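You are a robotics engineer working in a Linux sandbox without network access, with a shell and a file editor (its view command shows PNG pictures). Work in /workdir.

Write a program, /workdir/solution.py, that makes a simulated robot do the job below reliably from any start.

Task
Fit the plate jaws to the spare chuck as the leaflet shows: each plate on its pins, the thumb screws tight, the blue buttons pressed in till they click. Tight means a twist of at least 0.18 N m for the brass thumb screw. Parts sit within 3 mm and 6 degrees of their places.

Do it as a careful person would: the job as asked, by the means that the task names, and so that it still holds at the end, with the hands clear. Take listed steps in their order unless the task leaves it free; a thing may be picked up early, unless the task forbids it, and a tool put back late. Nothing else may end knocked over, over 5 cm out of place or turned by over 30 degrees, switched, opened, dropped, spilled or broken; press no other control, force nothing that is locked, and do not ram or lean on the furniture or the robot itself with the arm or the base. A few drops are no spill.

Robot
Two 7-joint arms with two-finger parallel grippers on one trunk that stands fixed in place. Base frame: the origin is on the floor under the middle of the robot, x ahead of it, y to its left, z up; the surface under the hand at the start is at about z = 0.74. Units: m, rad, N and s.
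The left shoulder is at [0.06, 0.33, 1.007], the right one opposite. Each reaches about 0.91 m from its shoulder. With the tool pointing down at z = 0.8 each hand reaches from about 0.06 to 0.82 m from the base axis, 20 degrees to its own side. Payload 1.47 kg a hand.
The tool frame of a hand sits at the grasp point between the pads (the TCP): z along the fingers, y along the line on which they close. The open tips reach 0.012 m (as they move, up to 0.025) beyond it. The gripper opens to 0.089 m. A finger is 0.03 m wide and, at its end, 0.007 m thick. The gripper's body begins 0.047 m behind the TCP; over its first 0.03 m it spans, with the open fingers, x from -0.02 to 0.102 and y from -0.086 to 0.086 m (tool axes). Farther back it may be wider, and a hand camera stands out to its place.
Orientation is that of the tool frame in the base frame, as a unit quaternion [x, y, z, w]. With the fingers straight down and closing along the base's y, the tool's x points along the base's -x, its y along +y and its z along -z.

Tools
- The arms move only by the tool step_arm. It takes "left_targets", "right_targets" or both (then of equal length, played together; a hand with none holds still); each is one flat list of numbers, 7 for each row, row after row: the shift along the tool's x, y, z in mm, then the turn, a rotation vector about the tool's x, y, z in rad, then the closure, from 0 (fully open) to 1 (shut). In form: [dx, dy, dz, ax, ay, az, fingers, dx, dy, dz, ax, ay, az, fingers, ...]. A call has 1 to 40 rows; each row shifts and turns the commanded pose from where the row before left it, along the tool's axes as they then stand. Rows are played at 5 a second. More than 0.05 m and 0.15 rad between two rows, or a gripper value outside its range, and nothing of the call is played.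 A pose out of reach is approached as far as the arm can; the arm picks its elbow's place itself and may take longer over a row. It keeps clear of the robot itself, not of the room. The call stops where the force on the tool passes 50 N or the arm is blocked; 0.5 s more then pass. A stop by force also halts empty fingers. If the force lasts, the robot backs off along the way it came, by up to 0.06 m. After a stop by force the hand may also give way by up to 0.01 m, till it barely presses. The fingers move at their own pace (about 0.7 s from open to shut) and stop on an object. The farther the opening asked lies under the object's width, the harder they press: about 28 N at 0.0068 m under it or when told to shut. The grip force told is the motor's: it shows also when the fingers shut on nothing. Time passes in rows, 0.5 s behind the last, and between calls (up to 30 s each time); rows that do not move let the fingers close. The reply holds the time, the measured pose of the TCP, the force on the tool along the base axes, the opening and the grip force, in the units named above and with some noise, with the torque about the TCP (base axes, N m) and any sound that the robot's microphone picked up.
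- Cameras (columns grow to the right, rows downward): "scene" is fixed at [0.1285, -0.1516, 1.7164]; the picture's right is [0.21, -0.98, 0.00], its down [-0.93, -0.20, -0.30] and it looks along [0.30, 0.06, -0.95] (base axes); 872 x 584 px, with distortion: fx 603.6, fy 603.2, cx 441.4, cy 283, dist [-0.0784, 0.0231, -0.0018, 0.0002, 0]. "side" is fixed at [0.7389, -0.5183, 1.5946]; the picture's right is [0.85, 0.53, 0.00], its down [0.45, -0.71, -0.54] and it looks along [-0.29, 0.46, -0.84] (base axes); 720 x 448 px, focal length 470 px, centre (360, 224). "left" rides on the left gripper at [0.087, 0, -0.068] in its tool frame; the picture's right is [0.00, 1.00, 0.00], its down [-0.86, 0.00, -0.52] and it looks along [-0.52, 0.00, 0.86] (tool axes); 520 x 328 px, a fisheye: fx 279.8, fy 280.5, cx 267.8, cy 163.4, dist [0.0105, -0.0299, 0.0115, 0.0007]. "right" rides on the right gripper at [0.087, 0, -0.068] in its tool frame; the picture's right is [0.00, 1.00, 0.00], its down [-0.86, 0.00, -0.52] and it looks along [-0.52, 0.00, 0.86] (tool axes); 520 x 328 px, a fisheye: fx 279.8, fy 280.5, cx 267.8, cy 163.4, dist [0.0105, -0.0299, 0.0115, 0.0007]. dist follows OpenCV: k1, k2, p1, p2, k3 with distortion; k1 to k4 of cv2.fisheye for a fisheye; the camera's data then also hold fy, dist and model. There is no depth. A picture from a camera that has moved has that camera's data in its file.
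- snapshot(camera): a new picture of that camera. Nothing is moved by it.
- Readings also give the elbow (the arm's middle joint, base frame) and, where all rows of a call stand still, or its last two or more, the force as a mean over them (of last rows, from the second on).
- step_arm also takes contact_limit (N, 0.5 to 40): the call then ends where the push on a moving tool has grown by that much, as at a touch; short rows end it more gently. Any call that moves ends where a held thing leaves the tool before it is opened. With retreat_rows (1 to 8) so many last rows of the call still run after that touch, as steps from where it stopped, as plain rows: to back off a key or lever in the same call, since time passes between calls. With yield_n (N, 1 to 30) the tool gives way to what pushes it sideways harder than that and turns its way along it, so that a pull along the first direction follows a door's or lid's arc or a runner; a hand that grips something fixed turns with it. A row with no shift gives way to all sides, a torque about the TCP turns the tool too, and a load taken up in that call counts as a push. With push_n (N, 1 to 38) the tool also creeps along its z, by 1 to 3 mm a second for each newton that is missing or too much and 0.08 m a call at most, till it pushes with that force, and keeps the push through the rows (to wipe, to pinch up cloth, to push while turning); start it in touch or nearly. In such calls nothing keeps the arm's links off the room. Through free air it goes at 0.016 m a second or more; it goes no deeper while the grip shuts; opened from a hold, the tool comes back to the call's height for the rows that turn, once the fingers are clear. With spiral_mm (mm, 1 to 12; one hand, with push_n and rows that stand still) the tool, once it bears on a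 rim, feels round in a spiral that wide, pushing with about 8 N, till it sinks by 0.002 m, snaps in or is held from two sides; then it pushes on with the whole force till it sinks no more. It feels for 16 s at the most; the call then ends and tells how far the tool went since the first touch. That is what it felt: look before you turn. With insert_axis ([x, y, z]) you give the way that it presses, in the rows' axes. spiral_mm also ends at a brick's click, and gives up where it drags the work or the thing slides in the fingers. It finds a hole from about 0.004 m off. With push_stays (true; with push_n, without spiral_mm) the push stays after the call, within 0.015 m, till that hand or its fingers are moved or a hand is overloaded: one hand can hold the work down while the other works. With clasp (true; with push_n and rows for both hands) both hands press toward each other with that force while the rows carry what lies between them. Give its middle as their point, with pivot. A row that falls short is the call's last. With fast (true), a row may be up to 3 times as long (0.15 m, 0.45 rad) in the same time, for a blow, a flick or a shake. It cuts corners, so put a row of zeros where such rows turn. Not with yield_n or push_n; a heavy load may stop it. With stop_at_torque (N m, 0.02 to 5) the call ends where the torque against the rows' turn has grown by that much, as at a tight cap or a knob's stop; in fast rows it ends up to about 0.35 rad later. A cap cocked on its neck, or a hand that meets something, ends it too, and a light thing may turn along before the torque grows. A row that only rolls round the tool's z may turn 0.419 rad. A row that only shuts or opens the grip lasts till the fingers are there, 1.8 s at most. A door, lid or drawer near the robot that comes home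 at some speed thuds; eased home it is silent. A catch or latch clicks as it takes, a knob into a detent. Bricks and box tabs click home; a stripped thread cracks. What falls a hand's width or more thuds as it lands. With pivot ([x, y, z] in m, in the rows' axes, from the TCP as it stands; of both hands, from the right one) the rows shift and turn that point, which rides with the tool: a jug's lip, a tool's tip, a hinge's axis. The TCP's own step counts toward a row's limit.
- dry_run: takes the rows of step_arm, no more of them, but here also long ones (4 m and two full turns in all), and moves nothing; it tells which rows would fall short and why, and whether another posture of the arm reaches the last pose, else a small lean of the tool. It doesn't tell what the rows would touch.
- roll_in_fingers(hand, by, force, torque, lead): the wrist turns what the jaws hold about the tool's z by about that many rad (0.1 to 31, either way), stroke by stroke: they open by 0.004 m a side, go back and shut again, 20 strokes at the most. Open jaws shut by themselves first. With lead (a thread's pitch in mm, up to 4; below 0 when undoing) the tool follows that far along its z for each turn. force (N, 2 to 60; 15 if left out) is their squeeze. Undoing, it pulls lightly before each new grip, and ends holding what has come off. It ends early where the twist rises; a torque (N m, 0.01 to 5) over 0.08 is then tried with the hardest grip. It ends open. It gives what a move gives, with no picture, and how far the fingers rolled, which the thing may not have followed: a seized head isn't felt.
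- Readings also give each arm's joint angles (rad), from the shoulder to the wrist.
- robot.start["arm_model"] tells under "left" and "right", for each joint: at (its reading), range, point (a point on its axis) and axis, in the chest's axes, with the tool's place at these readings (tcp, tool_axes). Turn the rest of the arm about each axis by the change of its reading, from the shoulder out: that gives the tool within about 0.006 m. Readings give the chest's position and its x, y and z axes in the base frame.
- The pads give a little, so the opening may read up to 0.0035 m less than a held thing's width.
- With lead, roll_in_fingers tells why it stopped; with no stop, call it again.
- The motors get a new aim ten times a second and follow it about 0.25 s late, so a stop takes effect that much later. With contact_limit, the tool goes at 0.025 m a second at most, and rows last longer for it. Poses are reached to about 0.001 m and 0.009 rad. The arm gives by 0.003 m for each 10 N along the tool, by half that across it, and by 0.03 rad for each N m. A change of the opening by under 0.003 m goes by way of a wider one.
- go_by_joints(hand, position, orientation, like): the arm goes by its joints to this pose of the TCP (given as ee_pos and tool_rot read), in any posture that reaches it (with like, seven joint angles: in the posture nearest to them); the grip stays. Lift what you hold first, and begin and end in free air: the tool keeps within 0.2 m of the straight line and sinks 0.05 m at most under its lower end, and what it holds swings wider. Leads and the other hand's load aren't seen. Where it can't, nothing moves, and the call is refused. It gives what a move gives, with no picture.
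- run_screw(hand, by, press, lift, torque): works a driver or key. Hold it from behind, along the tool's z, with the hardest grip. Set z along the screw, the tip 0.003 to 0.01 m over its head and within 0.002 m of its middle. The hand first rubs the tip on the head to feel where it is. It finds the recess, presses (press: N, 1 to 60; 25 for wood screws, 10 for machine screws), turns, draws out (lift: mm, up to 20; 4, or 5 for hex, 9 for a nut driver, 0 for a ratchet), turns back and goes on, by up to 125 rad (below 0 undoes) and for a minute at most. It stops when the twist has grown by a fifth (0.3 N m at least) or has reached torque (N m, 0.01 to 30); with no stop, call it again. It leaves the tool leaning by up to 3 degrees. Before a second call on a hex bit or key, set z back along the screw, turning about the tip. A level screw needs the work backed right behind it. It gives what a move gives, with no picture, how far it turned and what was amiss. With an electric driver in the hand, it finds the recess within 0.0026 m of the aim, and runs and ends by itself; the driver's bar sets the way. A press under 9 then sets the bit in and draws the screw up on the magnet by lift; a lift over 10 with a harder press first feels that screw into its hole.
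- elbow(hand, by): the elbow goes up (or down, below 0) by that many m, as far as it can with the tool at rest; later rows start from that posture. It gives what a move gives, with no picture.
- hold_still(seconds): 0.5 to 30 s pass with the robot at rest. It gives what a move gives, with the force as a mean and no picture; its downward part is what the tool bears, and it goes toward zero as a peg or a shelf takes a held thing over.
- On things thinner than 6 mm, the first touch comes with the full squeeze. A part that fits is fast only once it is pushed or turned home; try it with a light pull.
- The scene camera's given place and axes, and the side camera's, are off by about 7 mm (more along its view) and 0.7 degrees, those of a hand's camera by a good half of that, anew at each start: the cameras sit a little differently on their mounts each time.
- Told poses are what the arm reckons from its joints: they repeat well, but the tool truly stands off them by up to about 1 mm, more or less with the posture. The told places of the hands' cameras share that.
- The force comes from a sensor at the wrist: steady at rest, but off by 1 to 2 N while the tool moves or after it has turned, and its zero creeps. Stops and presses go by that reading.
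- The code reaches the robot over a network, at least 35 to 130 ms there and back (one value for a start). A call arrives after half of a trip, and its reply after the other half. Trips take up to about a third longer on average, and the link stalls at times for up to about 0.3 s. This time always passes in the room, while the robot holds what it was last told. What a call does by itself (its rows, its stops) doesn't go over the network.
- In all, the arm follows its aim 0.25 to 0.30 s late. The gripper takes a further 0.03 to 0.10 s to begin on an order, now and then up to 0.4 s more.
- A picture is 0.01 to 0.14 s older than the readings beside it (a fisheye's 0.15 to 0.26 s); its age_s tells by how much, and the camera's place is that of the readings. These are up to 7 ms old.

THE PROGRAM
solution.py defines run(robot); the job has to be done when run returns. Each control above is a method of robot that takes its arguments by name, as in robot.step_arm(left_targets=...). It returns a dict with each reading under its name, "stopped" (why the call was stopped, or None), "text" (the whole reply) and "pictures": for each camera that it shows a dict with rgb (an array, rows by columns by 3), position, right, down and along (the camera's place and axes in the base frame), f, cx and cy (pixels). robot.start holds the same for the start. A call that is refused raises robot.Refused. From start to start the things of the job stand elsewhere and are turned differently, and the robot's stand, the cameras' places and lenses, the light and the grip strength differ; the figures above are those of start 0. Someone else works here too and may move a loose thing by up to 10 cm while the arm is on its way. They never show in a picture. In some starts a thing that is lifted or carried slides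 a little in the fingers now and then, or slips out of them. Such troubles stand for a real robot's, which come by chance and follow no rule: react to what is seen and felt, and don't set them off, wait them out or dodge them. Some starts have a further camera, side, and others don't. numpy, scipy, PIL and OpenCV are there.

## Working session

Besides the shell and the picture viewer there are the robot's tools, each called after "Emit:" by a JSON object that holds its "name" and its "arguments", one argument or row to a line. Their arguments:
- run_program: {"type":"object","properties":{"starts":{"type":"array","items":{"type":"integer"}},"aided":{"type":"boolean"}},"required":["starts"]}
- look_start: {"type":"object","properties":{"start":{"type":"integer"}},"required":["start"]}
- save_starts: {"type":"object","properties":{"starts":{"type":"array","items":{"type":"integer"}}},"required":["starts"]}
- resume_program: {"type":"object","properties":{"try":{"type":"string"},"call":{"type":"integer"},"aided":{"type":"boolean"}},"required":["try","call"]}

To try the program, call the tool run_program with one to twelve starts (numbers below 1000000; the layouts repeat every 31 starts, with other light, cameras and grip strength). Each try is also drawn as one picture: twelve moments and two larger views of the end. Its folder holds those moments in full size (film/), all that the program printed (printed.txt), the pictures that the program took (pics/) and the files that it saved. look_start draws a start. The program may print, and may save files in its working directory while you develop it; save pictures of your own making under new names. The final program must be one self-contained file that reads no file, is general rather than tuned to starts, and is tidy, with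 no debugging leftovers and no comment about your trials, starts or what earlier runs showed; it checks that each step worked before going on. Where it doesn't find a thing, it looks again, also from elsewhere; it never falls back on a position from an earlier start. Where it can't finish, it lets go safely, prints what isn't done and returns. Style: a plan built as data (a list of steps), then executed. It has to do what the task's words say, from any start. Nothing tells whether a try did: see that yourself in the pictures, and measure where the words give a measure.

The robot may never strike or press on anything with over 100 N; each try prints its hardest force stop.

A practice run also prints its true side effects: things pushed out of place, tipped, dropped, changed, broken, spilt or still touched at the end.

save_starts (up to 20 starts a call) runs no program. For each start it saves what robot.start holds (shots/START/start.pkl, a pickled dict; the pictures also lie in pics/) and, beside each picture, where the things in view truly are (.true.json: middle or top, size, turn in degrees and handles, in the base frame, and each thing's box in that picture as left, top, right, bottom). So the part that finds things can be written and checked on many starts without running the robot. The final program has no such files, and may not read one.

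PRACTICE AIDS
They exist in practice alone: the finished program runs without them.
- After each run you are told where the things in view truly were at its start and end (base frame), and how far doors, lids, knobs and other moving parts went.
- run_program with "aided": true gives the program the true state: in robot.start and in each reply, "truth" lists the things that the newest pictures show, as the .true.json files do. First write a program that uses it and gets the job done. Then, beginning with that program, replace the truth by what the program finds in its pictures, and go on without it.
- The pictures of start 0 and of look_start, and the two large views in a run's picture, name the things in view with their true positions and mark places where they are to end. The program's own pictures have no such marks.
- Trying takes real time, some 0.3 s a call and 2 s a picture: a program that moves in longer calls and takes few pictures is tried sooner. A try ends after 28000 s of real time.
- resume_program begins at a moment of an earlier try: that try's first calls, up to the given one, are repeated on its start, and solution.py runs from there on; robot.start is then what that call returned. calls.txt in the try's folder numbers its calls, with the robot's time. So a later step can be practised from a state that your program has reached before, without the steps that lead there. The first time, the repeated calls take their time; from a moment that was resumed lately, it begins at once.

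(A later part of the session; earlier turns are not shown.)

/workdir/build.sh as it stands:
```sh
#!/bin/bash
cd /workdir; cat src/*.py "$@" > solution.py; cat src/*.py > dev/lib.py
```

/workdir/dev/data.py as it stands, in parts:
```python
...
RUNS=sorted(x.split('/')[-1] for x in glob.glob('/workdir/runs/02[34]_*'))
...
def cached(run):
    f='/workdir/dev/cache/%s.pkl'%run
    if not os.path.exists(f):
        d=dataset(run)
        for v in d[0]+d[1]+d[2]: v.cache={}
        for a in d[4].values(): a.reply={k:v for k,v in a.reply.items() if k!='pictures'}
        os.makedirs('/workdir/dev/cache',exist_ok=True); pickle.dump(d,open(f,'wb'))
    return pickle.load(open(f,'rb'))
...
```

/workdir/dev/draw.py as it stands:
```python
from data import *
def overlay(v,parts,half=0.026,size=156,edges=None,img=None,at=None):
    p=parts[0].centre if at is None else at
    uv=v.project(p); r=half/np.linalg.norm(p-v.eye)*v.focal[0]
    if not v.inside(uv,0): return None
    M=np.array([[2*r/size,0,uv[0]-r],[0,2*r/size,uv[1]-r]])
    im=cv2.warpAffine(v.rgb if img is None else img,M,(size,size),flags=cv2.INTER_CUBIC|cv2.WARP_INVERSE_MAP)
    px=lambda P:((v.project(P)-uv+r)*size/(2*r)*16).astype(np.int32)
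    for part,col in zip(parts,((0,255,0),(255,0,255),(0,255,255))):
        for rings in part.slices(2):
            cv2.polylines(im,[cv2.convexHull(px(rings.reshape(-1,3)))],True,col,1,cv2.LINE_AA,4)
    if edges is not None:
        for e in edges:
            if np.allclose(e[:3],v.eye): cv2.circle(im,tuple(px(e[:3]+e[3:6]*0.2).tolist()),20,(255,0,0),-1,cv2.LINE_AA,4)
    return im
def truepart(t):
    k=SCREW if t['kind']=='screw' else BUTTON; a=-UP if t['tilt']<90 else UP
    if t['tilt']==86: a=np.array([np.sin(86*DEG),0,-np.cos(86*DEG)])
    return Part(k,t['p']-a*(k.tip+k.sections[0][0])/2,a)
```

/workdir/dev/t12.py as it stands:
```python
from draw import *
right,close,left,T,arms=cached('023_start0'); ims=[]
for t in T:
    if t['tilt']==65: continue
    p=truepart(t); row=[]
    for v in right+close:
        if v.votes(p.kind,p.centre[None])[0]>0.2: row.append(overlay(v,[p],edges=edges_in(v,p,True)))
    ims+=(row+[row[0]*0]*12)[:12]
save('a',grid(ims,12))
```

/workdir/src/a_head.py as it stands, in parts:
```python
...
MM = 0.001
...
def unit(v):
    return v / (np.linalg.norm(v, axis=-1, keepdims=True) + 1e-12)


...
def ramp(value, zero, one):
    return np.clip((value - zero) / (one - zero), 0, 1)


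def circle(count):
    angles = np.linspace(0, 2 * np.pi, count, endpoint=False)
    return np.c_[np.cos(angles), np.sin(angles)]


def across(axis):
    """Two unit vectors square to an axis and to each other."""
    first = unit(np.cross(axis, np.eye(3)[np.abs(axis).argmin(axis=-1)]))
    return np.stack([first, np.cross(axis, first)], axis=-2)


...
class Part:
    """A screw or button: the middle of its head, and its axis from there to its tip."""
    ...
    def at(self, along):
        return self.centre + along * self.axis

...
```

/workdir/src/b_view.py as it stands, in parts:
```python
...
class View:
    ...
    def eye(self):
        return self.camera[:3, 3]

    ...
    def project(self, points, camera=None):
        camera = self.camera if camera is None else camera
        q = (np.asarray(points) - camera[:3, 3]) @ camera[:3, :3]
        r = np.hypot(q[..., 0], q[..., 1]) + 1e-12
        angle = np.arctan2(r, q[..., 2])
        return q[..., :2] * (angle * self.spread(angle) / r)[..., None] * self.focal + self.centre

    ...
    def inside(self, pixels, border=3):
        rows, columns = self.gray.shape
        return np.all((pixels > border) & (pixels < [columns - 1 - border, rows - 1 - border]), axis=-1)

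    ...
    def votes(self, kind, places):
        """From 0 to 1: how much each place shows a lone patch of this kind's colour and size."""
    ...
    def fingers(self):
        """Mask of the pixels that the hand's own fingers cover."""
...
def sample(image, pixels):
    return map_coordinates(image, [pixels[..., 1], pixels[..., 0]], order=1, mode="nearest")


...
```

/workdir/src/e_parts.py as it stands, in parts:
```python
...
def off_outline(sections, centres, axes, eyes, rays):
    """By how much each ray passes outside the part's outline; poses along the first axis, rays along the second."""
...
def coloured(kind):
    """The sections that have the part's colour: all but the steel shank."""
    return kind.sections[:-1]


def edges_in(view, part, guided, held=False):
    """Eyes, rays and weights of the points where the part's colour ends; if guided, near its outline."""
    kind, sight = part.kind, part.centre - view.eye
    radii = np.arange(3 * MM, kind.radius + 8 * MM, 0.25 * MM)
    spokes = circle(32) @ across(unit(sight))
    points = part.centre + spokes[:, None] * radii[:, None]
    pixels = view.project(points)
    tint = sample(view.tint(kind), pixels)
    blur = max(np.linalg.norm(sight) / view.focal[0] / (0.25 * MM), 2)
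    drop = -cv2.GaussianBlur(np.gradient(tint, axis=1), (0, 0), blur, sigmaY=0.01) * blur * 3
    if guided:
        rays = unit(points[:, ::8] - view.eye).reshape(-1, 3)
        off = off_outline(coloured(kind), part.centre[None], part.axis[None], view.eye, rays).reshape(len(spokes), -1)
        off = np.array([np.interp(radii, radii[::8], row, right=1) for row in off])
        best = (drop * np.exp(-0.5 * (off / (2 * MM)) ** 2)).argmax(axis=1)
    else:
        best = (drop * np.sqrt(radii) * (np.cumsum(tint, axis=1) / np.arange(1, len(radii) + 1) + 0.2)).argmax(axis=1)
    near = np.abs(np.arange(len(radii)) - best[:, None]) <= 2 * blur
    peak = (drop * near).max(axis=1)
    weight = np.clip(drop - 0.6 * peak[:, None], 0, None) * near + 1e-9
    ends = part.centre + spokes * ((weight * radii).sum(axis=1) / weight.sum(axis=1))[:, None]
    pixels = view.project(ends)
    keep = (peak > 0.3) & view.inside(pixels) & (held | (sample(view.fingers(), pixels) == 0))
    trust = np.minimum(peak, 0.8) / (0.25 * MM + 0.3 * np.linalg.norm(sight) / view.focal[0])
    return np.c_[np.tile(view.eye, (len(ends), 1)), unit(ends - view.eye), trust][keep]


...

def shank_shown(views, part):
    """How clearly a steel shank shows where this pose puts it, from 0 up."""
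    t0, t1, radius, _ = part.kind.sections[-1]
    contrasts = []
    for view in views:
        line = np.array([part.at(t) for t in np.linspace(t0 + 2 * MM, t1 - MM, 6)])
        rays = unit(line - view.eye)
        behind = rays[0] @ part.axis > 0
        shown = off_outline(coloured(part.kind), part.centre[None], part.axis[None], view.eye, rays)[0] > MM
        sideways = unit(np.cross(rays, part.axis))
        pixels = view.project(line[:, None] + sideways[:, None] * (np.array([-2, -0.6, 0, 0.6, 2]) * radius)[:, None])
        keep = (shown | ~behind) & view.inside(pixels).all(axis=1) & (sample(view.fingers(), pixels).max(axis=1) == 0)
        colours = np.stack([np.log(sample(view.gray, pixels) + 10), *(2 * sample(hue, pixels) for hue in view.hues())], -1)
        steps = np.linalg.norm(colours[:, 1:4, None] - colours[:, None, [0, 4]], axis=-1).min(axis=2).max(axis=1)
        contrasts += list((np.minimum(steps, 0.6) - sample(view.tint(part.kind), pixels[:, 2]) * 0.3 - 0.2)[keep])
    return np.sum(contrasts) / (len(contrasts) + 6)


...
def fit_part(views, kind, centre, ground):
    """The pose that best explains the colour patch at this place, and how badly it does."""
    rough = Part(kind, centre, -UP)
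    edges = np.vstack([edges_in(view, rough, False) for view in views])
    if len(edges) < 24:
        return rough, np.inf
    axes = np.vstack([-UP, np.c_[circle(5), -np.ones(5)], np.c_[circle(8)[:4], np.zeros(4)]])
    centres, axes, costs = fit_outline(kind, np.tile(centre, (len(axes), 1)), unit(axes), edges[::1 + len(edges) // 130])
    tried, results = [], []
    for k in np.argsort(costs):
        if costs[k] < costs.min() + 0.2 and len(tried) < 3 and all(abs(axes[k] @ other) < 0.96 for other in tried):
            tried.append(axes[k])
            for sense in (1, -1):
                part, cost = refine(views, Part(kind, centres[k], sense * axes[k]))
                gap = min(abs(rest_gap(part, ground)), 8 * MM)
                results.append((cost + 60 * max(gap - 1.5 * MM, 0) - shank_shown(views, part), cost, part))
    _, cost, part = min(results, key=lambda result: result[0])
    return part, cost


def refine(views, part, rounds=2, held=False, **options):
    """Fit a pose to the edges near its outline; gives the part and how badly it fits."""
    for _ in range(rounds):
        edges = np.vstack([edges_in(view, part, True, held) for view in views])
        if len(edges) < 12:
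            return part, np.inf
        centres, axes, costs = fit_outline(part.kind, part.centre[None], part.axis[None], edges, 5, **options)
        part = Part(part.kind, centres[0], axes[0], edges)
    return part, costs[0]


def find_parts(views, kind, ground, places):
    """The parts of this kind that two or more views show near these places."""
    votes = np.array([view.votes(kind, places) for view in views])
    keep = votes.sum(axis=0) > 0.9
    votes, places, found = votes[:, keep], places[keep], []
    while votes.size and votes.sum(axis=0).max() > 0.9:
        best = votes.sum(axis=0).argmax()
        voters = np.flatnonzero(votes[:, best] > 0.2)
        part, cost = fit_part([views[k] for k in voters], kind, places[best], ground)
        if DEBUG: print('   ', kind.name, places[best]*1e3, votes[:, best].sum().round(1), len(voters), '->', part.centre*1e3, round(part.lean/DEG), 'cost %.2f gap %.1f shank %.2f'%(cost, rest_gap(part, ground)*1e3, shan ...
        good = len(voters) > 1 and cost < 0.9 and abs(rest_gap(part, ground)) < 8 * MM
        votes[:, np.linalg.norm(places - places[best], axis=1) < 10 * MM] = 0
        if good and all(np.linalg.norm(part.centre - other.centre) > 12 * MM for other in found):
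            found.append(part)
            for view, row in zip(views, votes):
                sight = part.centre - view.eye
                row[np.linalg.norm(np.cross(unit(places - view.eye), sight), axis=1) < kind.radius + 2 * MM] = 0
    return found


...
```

View /workdir/v/a.png

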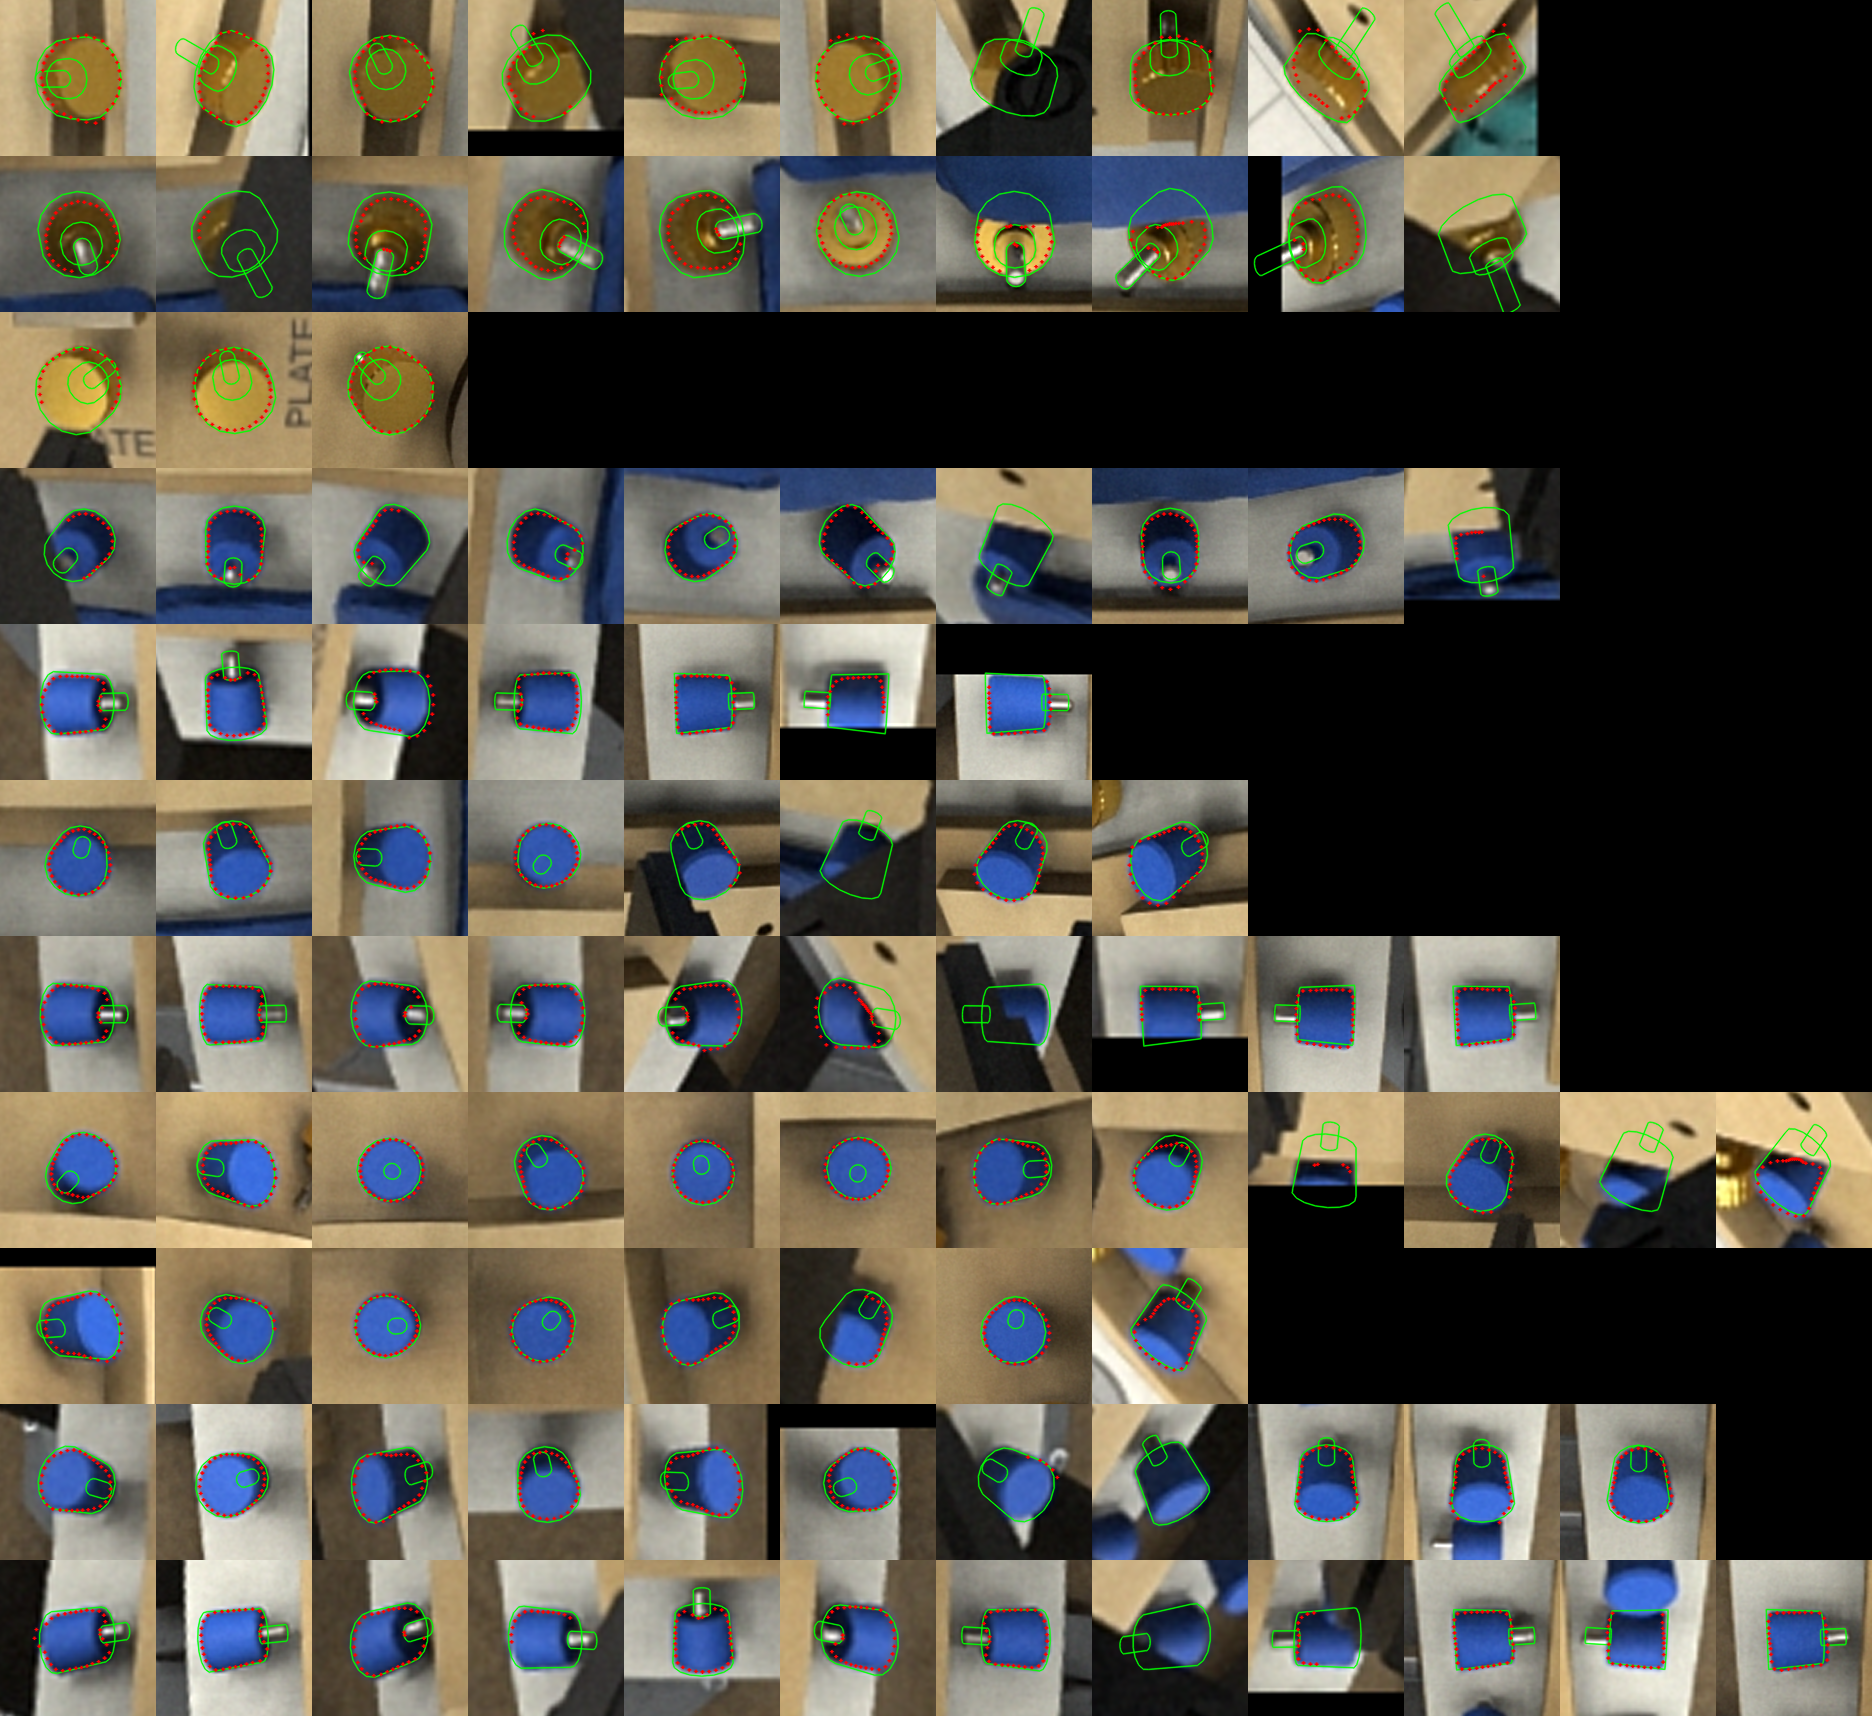

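```bash
cd /workdir && python3 - <<'EOF'
p='src/e_parts.py'; s=open(p).read()
a=s.index('def edges_in'); b=s.index('def shank_shown')
s=s[:a]+'''def outlines(kind):
    """The outlines that show as edges: of the coloured body, and of either face of the head."""
    t0, t1, r0, r1 = kind.sections[0]
    return coloured(kind), [(t0, t0, r0, r0)], [(t1, t1, r1, r1)]


def edges_in(view, part, which, within=None, held=False):
    """Edge points near one of the part's outlines, or else where its colour ends: eye, ray, weight, which."""
    kind, sections = part.kind, outlines(part.kind)[which]
    middle = part.at(sections[0][0]) if which else part.centre
    sight = middle - view.eye
    pixel_size = np.linalg.norm(sight) / view.focal[0]
    radii = np.arange(3 * MM, kind.radius + 9 * MM, pixel_size / 3)
    spokes = circle(32) @ across(unit(sight))
    points = middle + spokes[:, None] * radii[:, None]
    pixels = view.project(points)
    colours = cv2.remap(view.rgb.astype(np.float32), *pixels.astype(np.float32).transpose(2, 0, 1), cv2.INTER_CUBIC)
    steps = np.linalg.norm(cv2.GaussianBlur(np.gradient(colours, axis=1), (0, 0), 1.5, sigmaY=0.01), axis=2) * 3
    tint, index = sample(view.tint(kind), pixels), np.arange(len(radii))
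    beyond = tint[:, np.minimum(index + 6, index[-1])]
    before = np.max([tint[:, np.maximum(index - back, 0)] for back in (3, 6, 9)], axis=0)
    likely = np.sqrt(steps) * (beyond if which else 1 - beyond)
    if within:
        rays = unit(points[:, ::6] - view.eye).reshape(-1, 3)
        off = off_outline(sections, part.centre[None], part.axis[None], view.eye, rays).reshape(len(spokes), -1)
        off = np.array([np.interp(radii, radii[::6], row, right=1) for row in off])
        likely *= (0.4 + 0.6 * before) * np.exp(-0.5 * (off / within) ** 2)
    else:
        likely *= before
    likely[:, 1:-1] *= (steps[:, 1:-1] >= steps[:, :-2]) & (steps[:, 1:-1] >= steps[:, 2:])
    likely[:, [0, -1]] = 0
    rows, best = np.arange(len(spokes)), likely.argmax(axis=1)
    ends, pixels = points[rows, best], pixels[rows, best]
    keep = (likely[rows, best] > 1.1) & view.inside(pixels) & (held | (sample(view.fingers(), pixels) == 0))
    rays = unit(ends - view.eye)
    if which:
        keep &= off_outline(coloured(kind), part.centre[None], part.axis[None], view.eye, rays)[0] < -3 * pixel_size
    trust = ramp(likely[rows, best], 0, 3) / (0.2 * MM + 0.3 * pixel_size)
    return np.c_[np.tile(view.eye, (len(rays), 1)), rays, trust, np.full(len(rays), which)][keep]


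def fit_outline(kind, centres, axes, edges, rounds=8, firm=(0.02, 0.3)):
    """Fit several poses to the edges at once; firm holds them near their start (per mm, per rad)."""
    def moved(x):
        return centres + x[:, :3] * MM, unit(axes + (x[:, None, 3:] @ sideways)[:, 0] * 0.1)

    def misses(x):
        poses = moved(x)
        return np.hstack([off_outline(sections, *poses, own[:, :3], own[:, 3:6]) * own[:, 6]
                          for sections, own in groups if len(own)])

    groups = [(sections, edges[edges[:, 7] == which]) for which, sections in enumerate(outlines(kind))]
    sideways, x = across(axes), np.zeros((len(axes), 5))
    stiffness = np.repeat([firm[0], firm[1] * 0.1], [3, 2]) ** 2
    for scale in np.geomspace(3, 1, rounds):
        miss = misses(x)
        J = np.stack([(misses(x + step) - miss) / 0.1 for step in 0.1 * np.eye(5)], axis=-1)
        weighted = np.swapaxes(J / (1 + (miss / scale) ** 2)[..., None], 1, 2)
        normal = weighted @ J + np.diag(stiffness + 0.3)
        x -= np.clip(np.linalg.solve(normal, weighted @ miss[..., None] + (stiffness * x)[..., None])[..., 0], -3, 3)
    return *moved(x), np.log1p(misses(x) ** 2).mean(axis=1)


'''+s[b:]
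s=s.replace("edges_in(view, rough, False)","edges_in(view, rough, 0)")
a=s.index('def refine'); b=s.index('def find_parts')
s=s[:a]+'''def refine(views, part, held=False, **options):
    """Fit a pose to the edges near its outlines; gives the part and how badly it fits."""
    for within in (2.5 * MM, 1.5 * MM):
        edges = np.vstack([edges_in(view, part, which, within, held) for view in views
                           for which in (0, 1 if (part.centre - view.eye) @ part.axis > 0 else 2)])
        if len(edges) < 12:
            return part, np.inf
        centres, axes, costs = fit_outline(part.kind, part.centre[None], part.axis[None], edges, 5, **options)
        part = Part(part.kind, centres[0], axes[0], edges)
    return part, costs[0]


'''+s[b:]
open(p,'w').write(s)
EOF
./build.sh; cd dev; sed -i 's/edges=edges_in(v,p,True)/edges=np.vstack([edges_in(v,p,w,0.002) for w in (0,1 if (p.centre-v.eye)@p.axis>0 else 2)])/' t12.py; python3 t12.py;  python3 t11.py 0 2>/dev/null
```

```text
    thumb screw [ 148. -192.   40.] 5.9 6 -> [ 149.04 -192.14   39.58] 7 cost 0.71 gap -1.9 shank -0.08 226
    thumb screw [148.  -92.   23.5] 5.3 6 -> [147.95 -92.69  25.22] 66 cost 0.74 gap -1.0 shank 0.19 241
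    thumb screw [  48. -304.    6.] 4.1 6 -> [  48.22 -304.01    8.01] 170 cost 0.74 gap -0.1 shank 0.32 188
    thumb screw [-96.  20.  29.] 2.1 2 -> [-94.8   17.55  33.87] 46 cost 0.54 gap 0.6 shank 0.00 65
    button [  96.  -108.    34.5] 7.9 8 -> [  96.48 -107.93   28.56] 2 cost 0.44 gap -0.5 shank 0.00 291
    button [-164.   -88.    11.5] 6.8 7 -> [-161.95  -87.3     8.54] 85 cost 0.38 gap -1.0 shank 0.15 247
    button [-164. -132.   17.] 6.8 7 -> [-162.3  -133.32   16.08] 2 cost 0.42 gap -1.0 shank 0.00 240
    button [132.  -52.   34.5] 5.7 6 -> [134.45 -50.93  28.9 ] 2 cost 0.35 gap -0.2 shank 0.00 199
    button [ -88. -304.    6.] 4.3 5 -> [ -89.05 -303.37    9.14] 177 cost 0.31 gap -0.4 shank 0.27 164
    button [-168.  -12.    6.] 4.1 5 -> [-162.87   -9.58    8.74] 84 cost 0.42 gap -0.8 shank 0.14 171
    button [ -12. -280.   29.] 4.1 4 -> [ -10.44 -279.52   28.24] 2 cost 0.27 gap -0.9 shank 0.00 146
    button [-164.  -236.    11.5] 4.0 4 -> [-162.16 -236.23    8.41] 85 cost 0.35 gap -1.1 shank 0.16 162
    button [  68. -336.    6.] 1.5 5 -> [  65.64 -333.34   12.86] 44 cost 0.63 gap -1.2 shank 0.00 99
    button [-124. -348.   28.] 1.5 4 -> [-119.77 -344.04   33.28] 49 cost 0.60 gap 20.1 shank 0.00 69
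    button [-172.  -12.   17.] 1.4 4 -> [-166.55   -9.54    8.72] 51 cost 0.71 gap -4.0 shank 0.17 112
    button [-128.  -356.    22.5] 1.1 3 -> [-123.64 -349.81   28.3 ] 31 cost 0.51 gap 12.3 shank 0.07 40
    button [-120.  -340.    33.5] 1.0 3 -> [-123.42 -349.25   28.93] 144 cost 0.52 gap 15.8 shank 0.04 39
    button [-132. -364.   17.] 1.0 3 -> [-123.72 -349.98   28.07] 30 cost 0.47 gap 12.0 shank 0.09 40
    button [-112. -336.    6.] 0.9 4 -> [-110.77 -334.08    9.2 ] 66 cost 0.67 gap -2.4 shank 0.00 82
    button [ 256.  -164.    22.5] 0.9 2 -> [ 256.  -164.    22.5] 0 cost inf gap 5.5 shank 0.00 0
    button [-132. -376.    6.] 0.9 3 -> [-123.29 -349.1    29.15] 144 cost 0.51 gap 16.0 shank 0.04 37
023_start0 0.74 0.74 4.2s 
   BAD screw [  47.7 -304.    17. ] tilt 180: err [-0.08  1.73  1.85] lean 170
   BAD screw [-94.3  15.   29. ] tilt 0: err [-2.9  10.15 -2.71] lean 46
   EXTRA button [  65.64 -333.34   12.86] lean 44
   EXTRA button [-110.77 -334.08    9.2 ] lean 66
0 4 [ 0.7  -0.24 -0.55  2.  ] [0.34 0.3  0.32 0.31]
0 4 [ 0.3  -0.26 -0.57 -1.66] [0.11 0.18 0.41 0.81]
1 1 [ 0.01 -0.19 -0.33  3.93] [0. 0. 0. 0.]
1 1 [ 0.9  -0.19 -0.2   1.32] [0. 0. 0. 0.]
```

View /workdir/v/a.png

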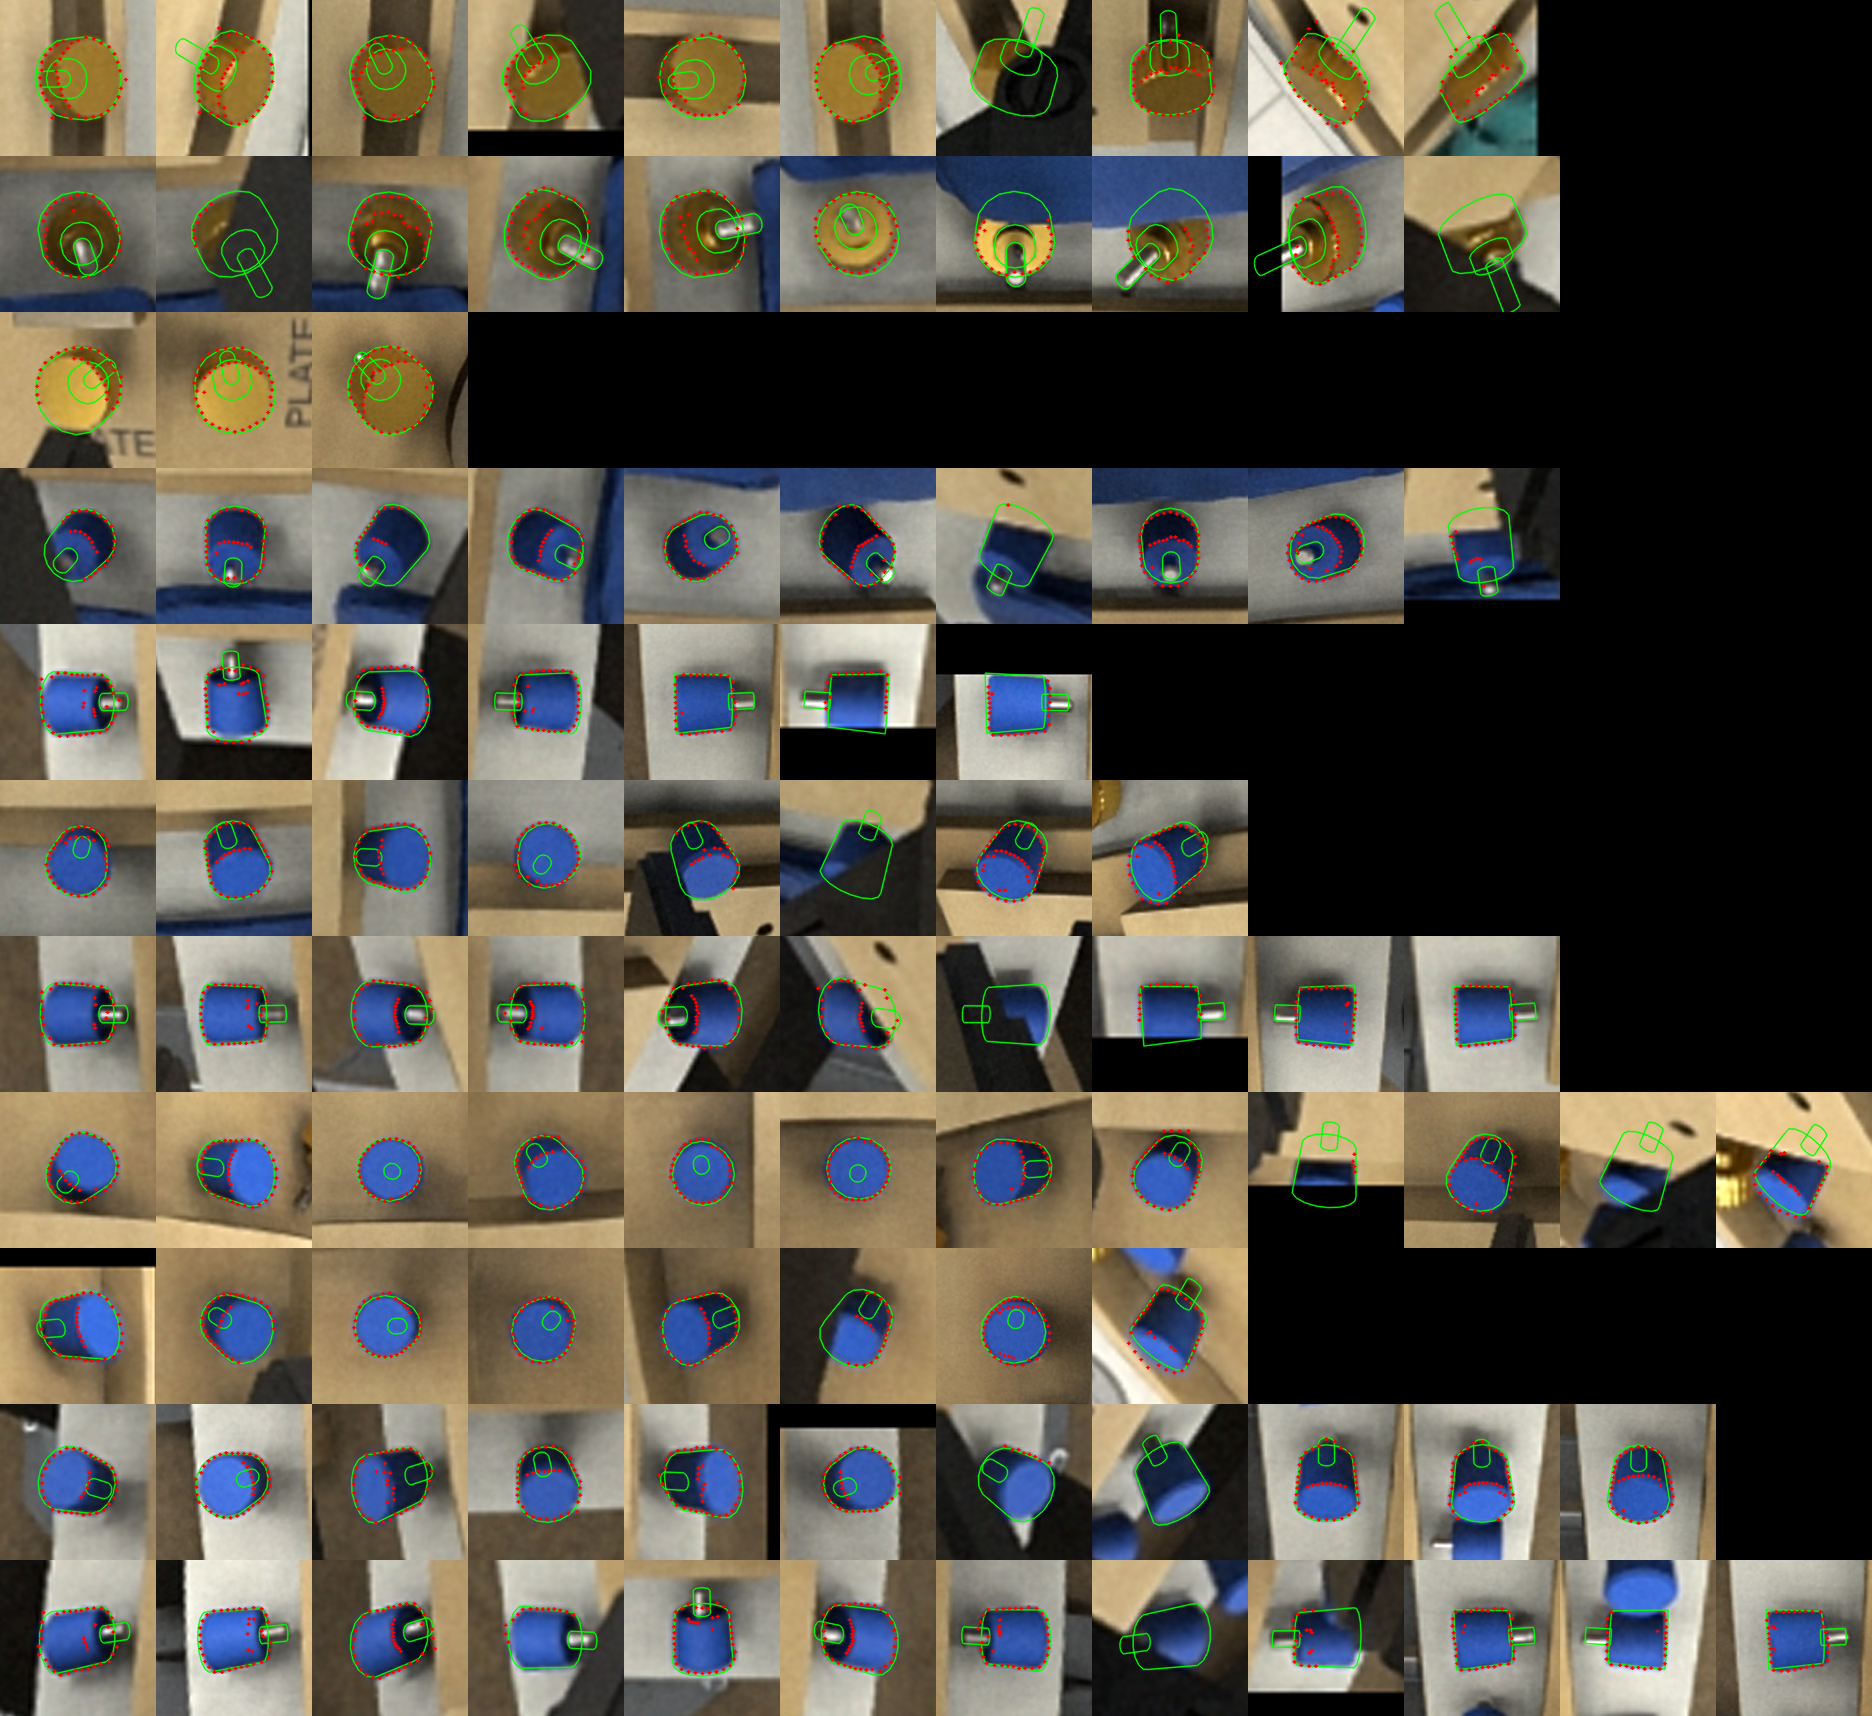

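```bash
cd /workdir/dev; cat > t13.py <<'EOF'
from draw import *
out={}
ims=[]
for run in RUNS:
    right,close,left,T,arms=cached(run)
    for t in T:
        if t['tilt'] not in (0,180): continue
        p=truepart(t); VV=[v for v in right+close if v.votes(p.kind,p.centre[None])[0]>0.5]
        if len(VV)<4: continue
        p,c=refine(VV,p,firm=(0.02,1000)); E=p.edges
        for w,sec in enumerate(outlines(p.kind)):
            e=E[E[:,7]==w]
            if not len(e): continue
            off=off_outline(sec,p.centre[None],p.axis[None],e[:,:3],e[:,3:6])[0]
            rays=e[:,3:6]; o=e[:,:3]-p.centre; o-=(o*rays).sum(1,keepdims=True)*rays; so=np.sqrt(1-(rays@p.axis)**2)
            al=(o@p.axis)/so/np.linalg.norm(o,axis=1)
            for lo,hi in ((-1.1,-0.7),(-0.7,-0.3),(-0.3,0.3),(0.3,0.7),(0.7,1.1)):
                for s0,s1 in ((0,0.4),(0.4,1)):
                    out.setdefault((p.kind.name,t['tilt'],w,s0,lo),[]).extend(off[(al>lo)&(al<=hi)&(so>s0)&(so<=s1)]*1e3)
        out.setdefault((p.kind.name,t['tilt'],'z',0,0),[]).append((p.centre-truepart(t).centre)[2]*1e3)
for k in sorted(out,key=str):
    if len(out[k])>(40 if k[2]!='z' else 1): print(k,len(out[k]),np.quantile(out[k],[0.25,0.5,0.75]))
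EOF
python3 t13.py
```

```text
('button', 0, 'z', 0, 0) 102 [-0.47 -0.22  0.02]
('button', 0, 0, 0, -0.3) 1035 [-0.13  0.07  0.22]
('button', 0, 0, 0, -0.7) 803 [-0.17 -0.    0.18]
('button', 0, 0, 0, -1.1) 1398 [-0.25 -0.08  0.09]
('button', 0, 0, 0, 0.3) 813 [-0.24 -0.03  0.14]
('button', 0, 0, 0, 0.7) 1375 [-0.47 -0.24 -0.02]
('button', 0, 0, 0.4, -0.3) 3320 [-0.34 -0.08  0.12]
('button', 0, 0, 0.4, -0.7) 2587 [-0.27 -0.05  0.16]
('button', 0, 0, 0.4, -1.1) 4592 [-0.5  -0.26  0.01]
('button', 0, 0, 0.4, 0.3) 2494 [-0.4  -0.2   0.01]
('button', 0, 0, 0.4, 0.7) 3880 [-0.73 -0.44 -0.17]
('button', 0, 1, 0, 0.3) 125 [-1.02 -0.75 -0.35]
('button', 0, 1, 0, 0.7) 579 [-0.73 -0.29  0.14]
('button', 0, 1, 0.4, -0.3) 1142 [-0.5   0.13  0.52]
('button', 0, 1, 0.4, -0.7) 656 [-1.04 -0.17  0.35]
('button', 0, 1, 0.4, -1.1) 385 [-0.27  0.25  0.61]
('button', 0, 1, 0.4, 0.3) 1042 [-0.33  0.13  0.43]
('button', 0, 1, 0.4, 0.7) 1249 [-0.28  0.15  0.43]
('button', 180, 'z', 0, 0) 4 [0.13 0.64 1.06]
('button', 180, 0, 0.4, -0.3) 132 [-0.36 -0.06  0.2 ]
('button', 180, 0, 0.4, -0.7) 104 [-0.41 -0.13  0.03]
('button', 180, 0, 0.4, -1.1) 161 [-0.91 -0.61 -0.34]
('button', 180, 0, 0.4, 0.3) 107 [-0.09  0.06  0.46]
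('button', 180, 0, 0.4, 0.7) 185 [-0.62 -0.16  0.21]
('button', 180, 2, 0.4, -0.3) 60 [-0.39  0.06  0.35]
('button', 180, 2, 0.4, -0.7) 47 [-0.1   0.24  0.6 ]
('button', 180, 2, 0.4, -1.1) 42 [0.06 0.25 0.46]
('thumb screw', 0, 'z', 0, 0) 37 [-0.31 -0.02  0.32]
('thumb screw', 0, 0, 0, -0.3) 319 [-1.08 -0.73 -0.2 ]
('thumb screw', 0, 0, 0, -0.7) 222 [-1.05 -0.76 -0.36]
('thumb screw', 0, 0, 0, -1.1) 364 [-1.06 -0.67 -0.35]
('thumb screw', 0, 0, 0, 0.3) 248 [-1.04 -0.54 -0.14]
('thumb screw', 0, 0, 0, 0.7) 413 [-0.78 -0.46 -0.18]
('thumb screw', 0, 0, 0.4, -0.3) 1146 [-0.68 -0.26  0.12]
('thumb screw', 0, 0, 0.4, -0.7) 927 [-0.91 -0.63 -0.29]
('thumb screw', 0, 0, 0.4, -1.1) 1615 [-0.99 -0.69 -0.34]
('thumb screw', 0, 0, 0.4, 0.3) 859 [-0.89 -0.59 -0.28]
('thumb screw', 0, 0, 0.4, 0.7) 1407 [-0.82 -0.48 -0.12]
('thumb screw', 0, 1, 0, 0.3) 70 [-0.81 -0.6  -0.42]
('thumb screw', 0, 1, 0, 0.7) 280 [-0.65 -0.44 -0.25]
('thumb screw', 0, 1, 0.4, -0.3) 353 [-0.82 -0.4   0.03]
('thumb screw', 0, 1, 0.4, 0.3) 666 [-0.58 -0.25  0.12]
('thumb screw', 0, 1, 0.4, 0.7) 909 [-0.41 -0.1   0.23]
('thumb screw', 180, 'z', 0, 0) 6 [0.53 1.1  1.22]
('thumb screw', 180, 0, 0, -0.3) 56 [-1.11 -0.67 -0.31]
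('thumb screw', 180, 0, 0, -0.7) 43 [-1.46 -0.94 -0.6 ]
('thumb screw', 180, 0, 0, -1.1) 78 [-0.69 -0.44 -0.19]
('thumb screw', 180, 0, 0, 0.3) 44 [-1.13 -0.9  -0.65]
('thumb screw', 180, 0, 0, 0.7) 65 [-1.25 -1.11 -0.94]
('thumb screw', 180, 0, 0.4, -0.3) 212 [-0.9  -0.54 -0.22]
('thumb screw', 180, 0, 0.4, -0.7) 160 [-0.76 -0.47 -0.19]
('thumb screw', 180, 0, 0.4, -1.1) 244 [-0.58 -0.28  0.07]
('thumb screw', 180, 0, 0.4, 0.3) 161 [-1.21 -0.91 -0.6 ]
('thumb screw', 180, 0, 0.4, 0.7) 279 [-1.27 -0.87 -0.32]
('thumb screw', 180, 2, 0.4, -0.3) 51 [-0.85 -0.49 -0.09]
('thumb screw', 180, 2, 0.4, -0.7) 102 [-0.73 -0.32  0.2 ]
('thumb screw', 180, 2, 0.4, -1.1) 154 [-0.37 -0.08  0.3 ]
```

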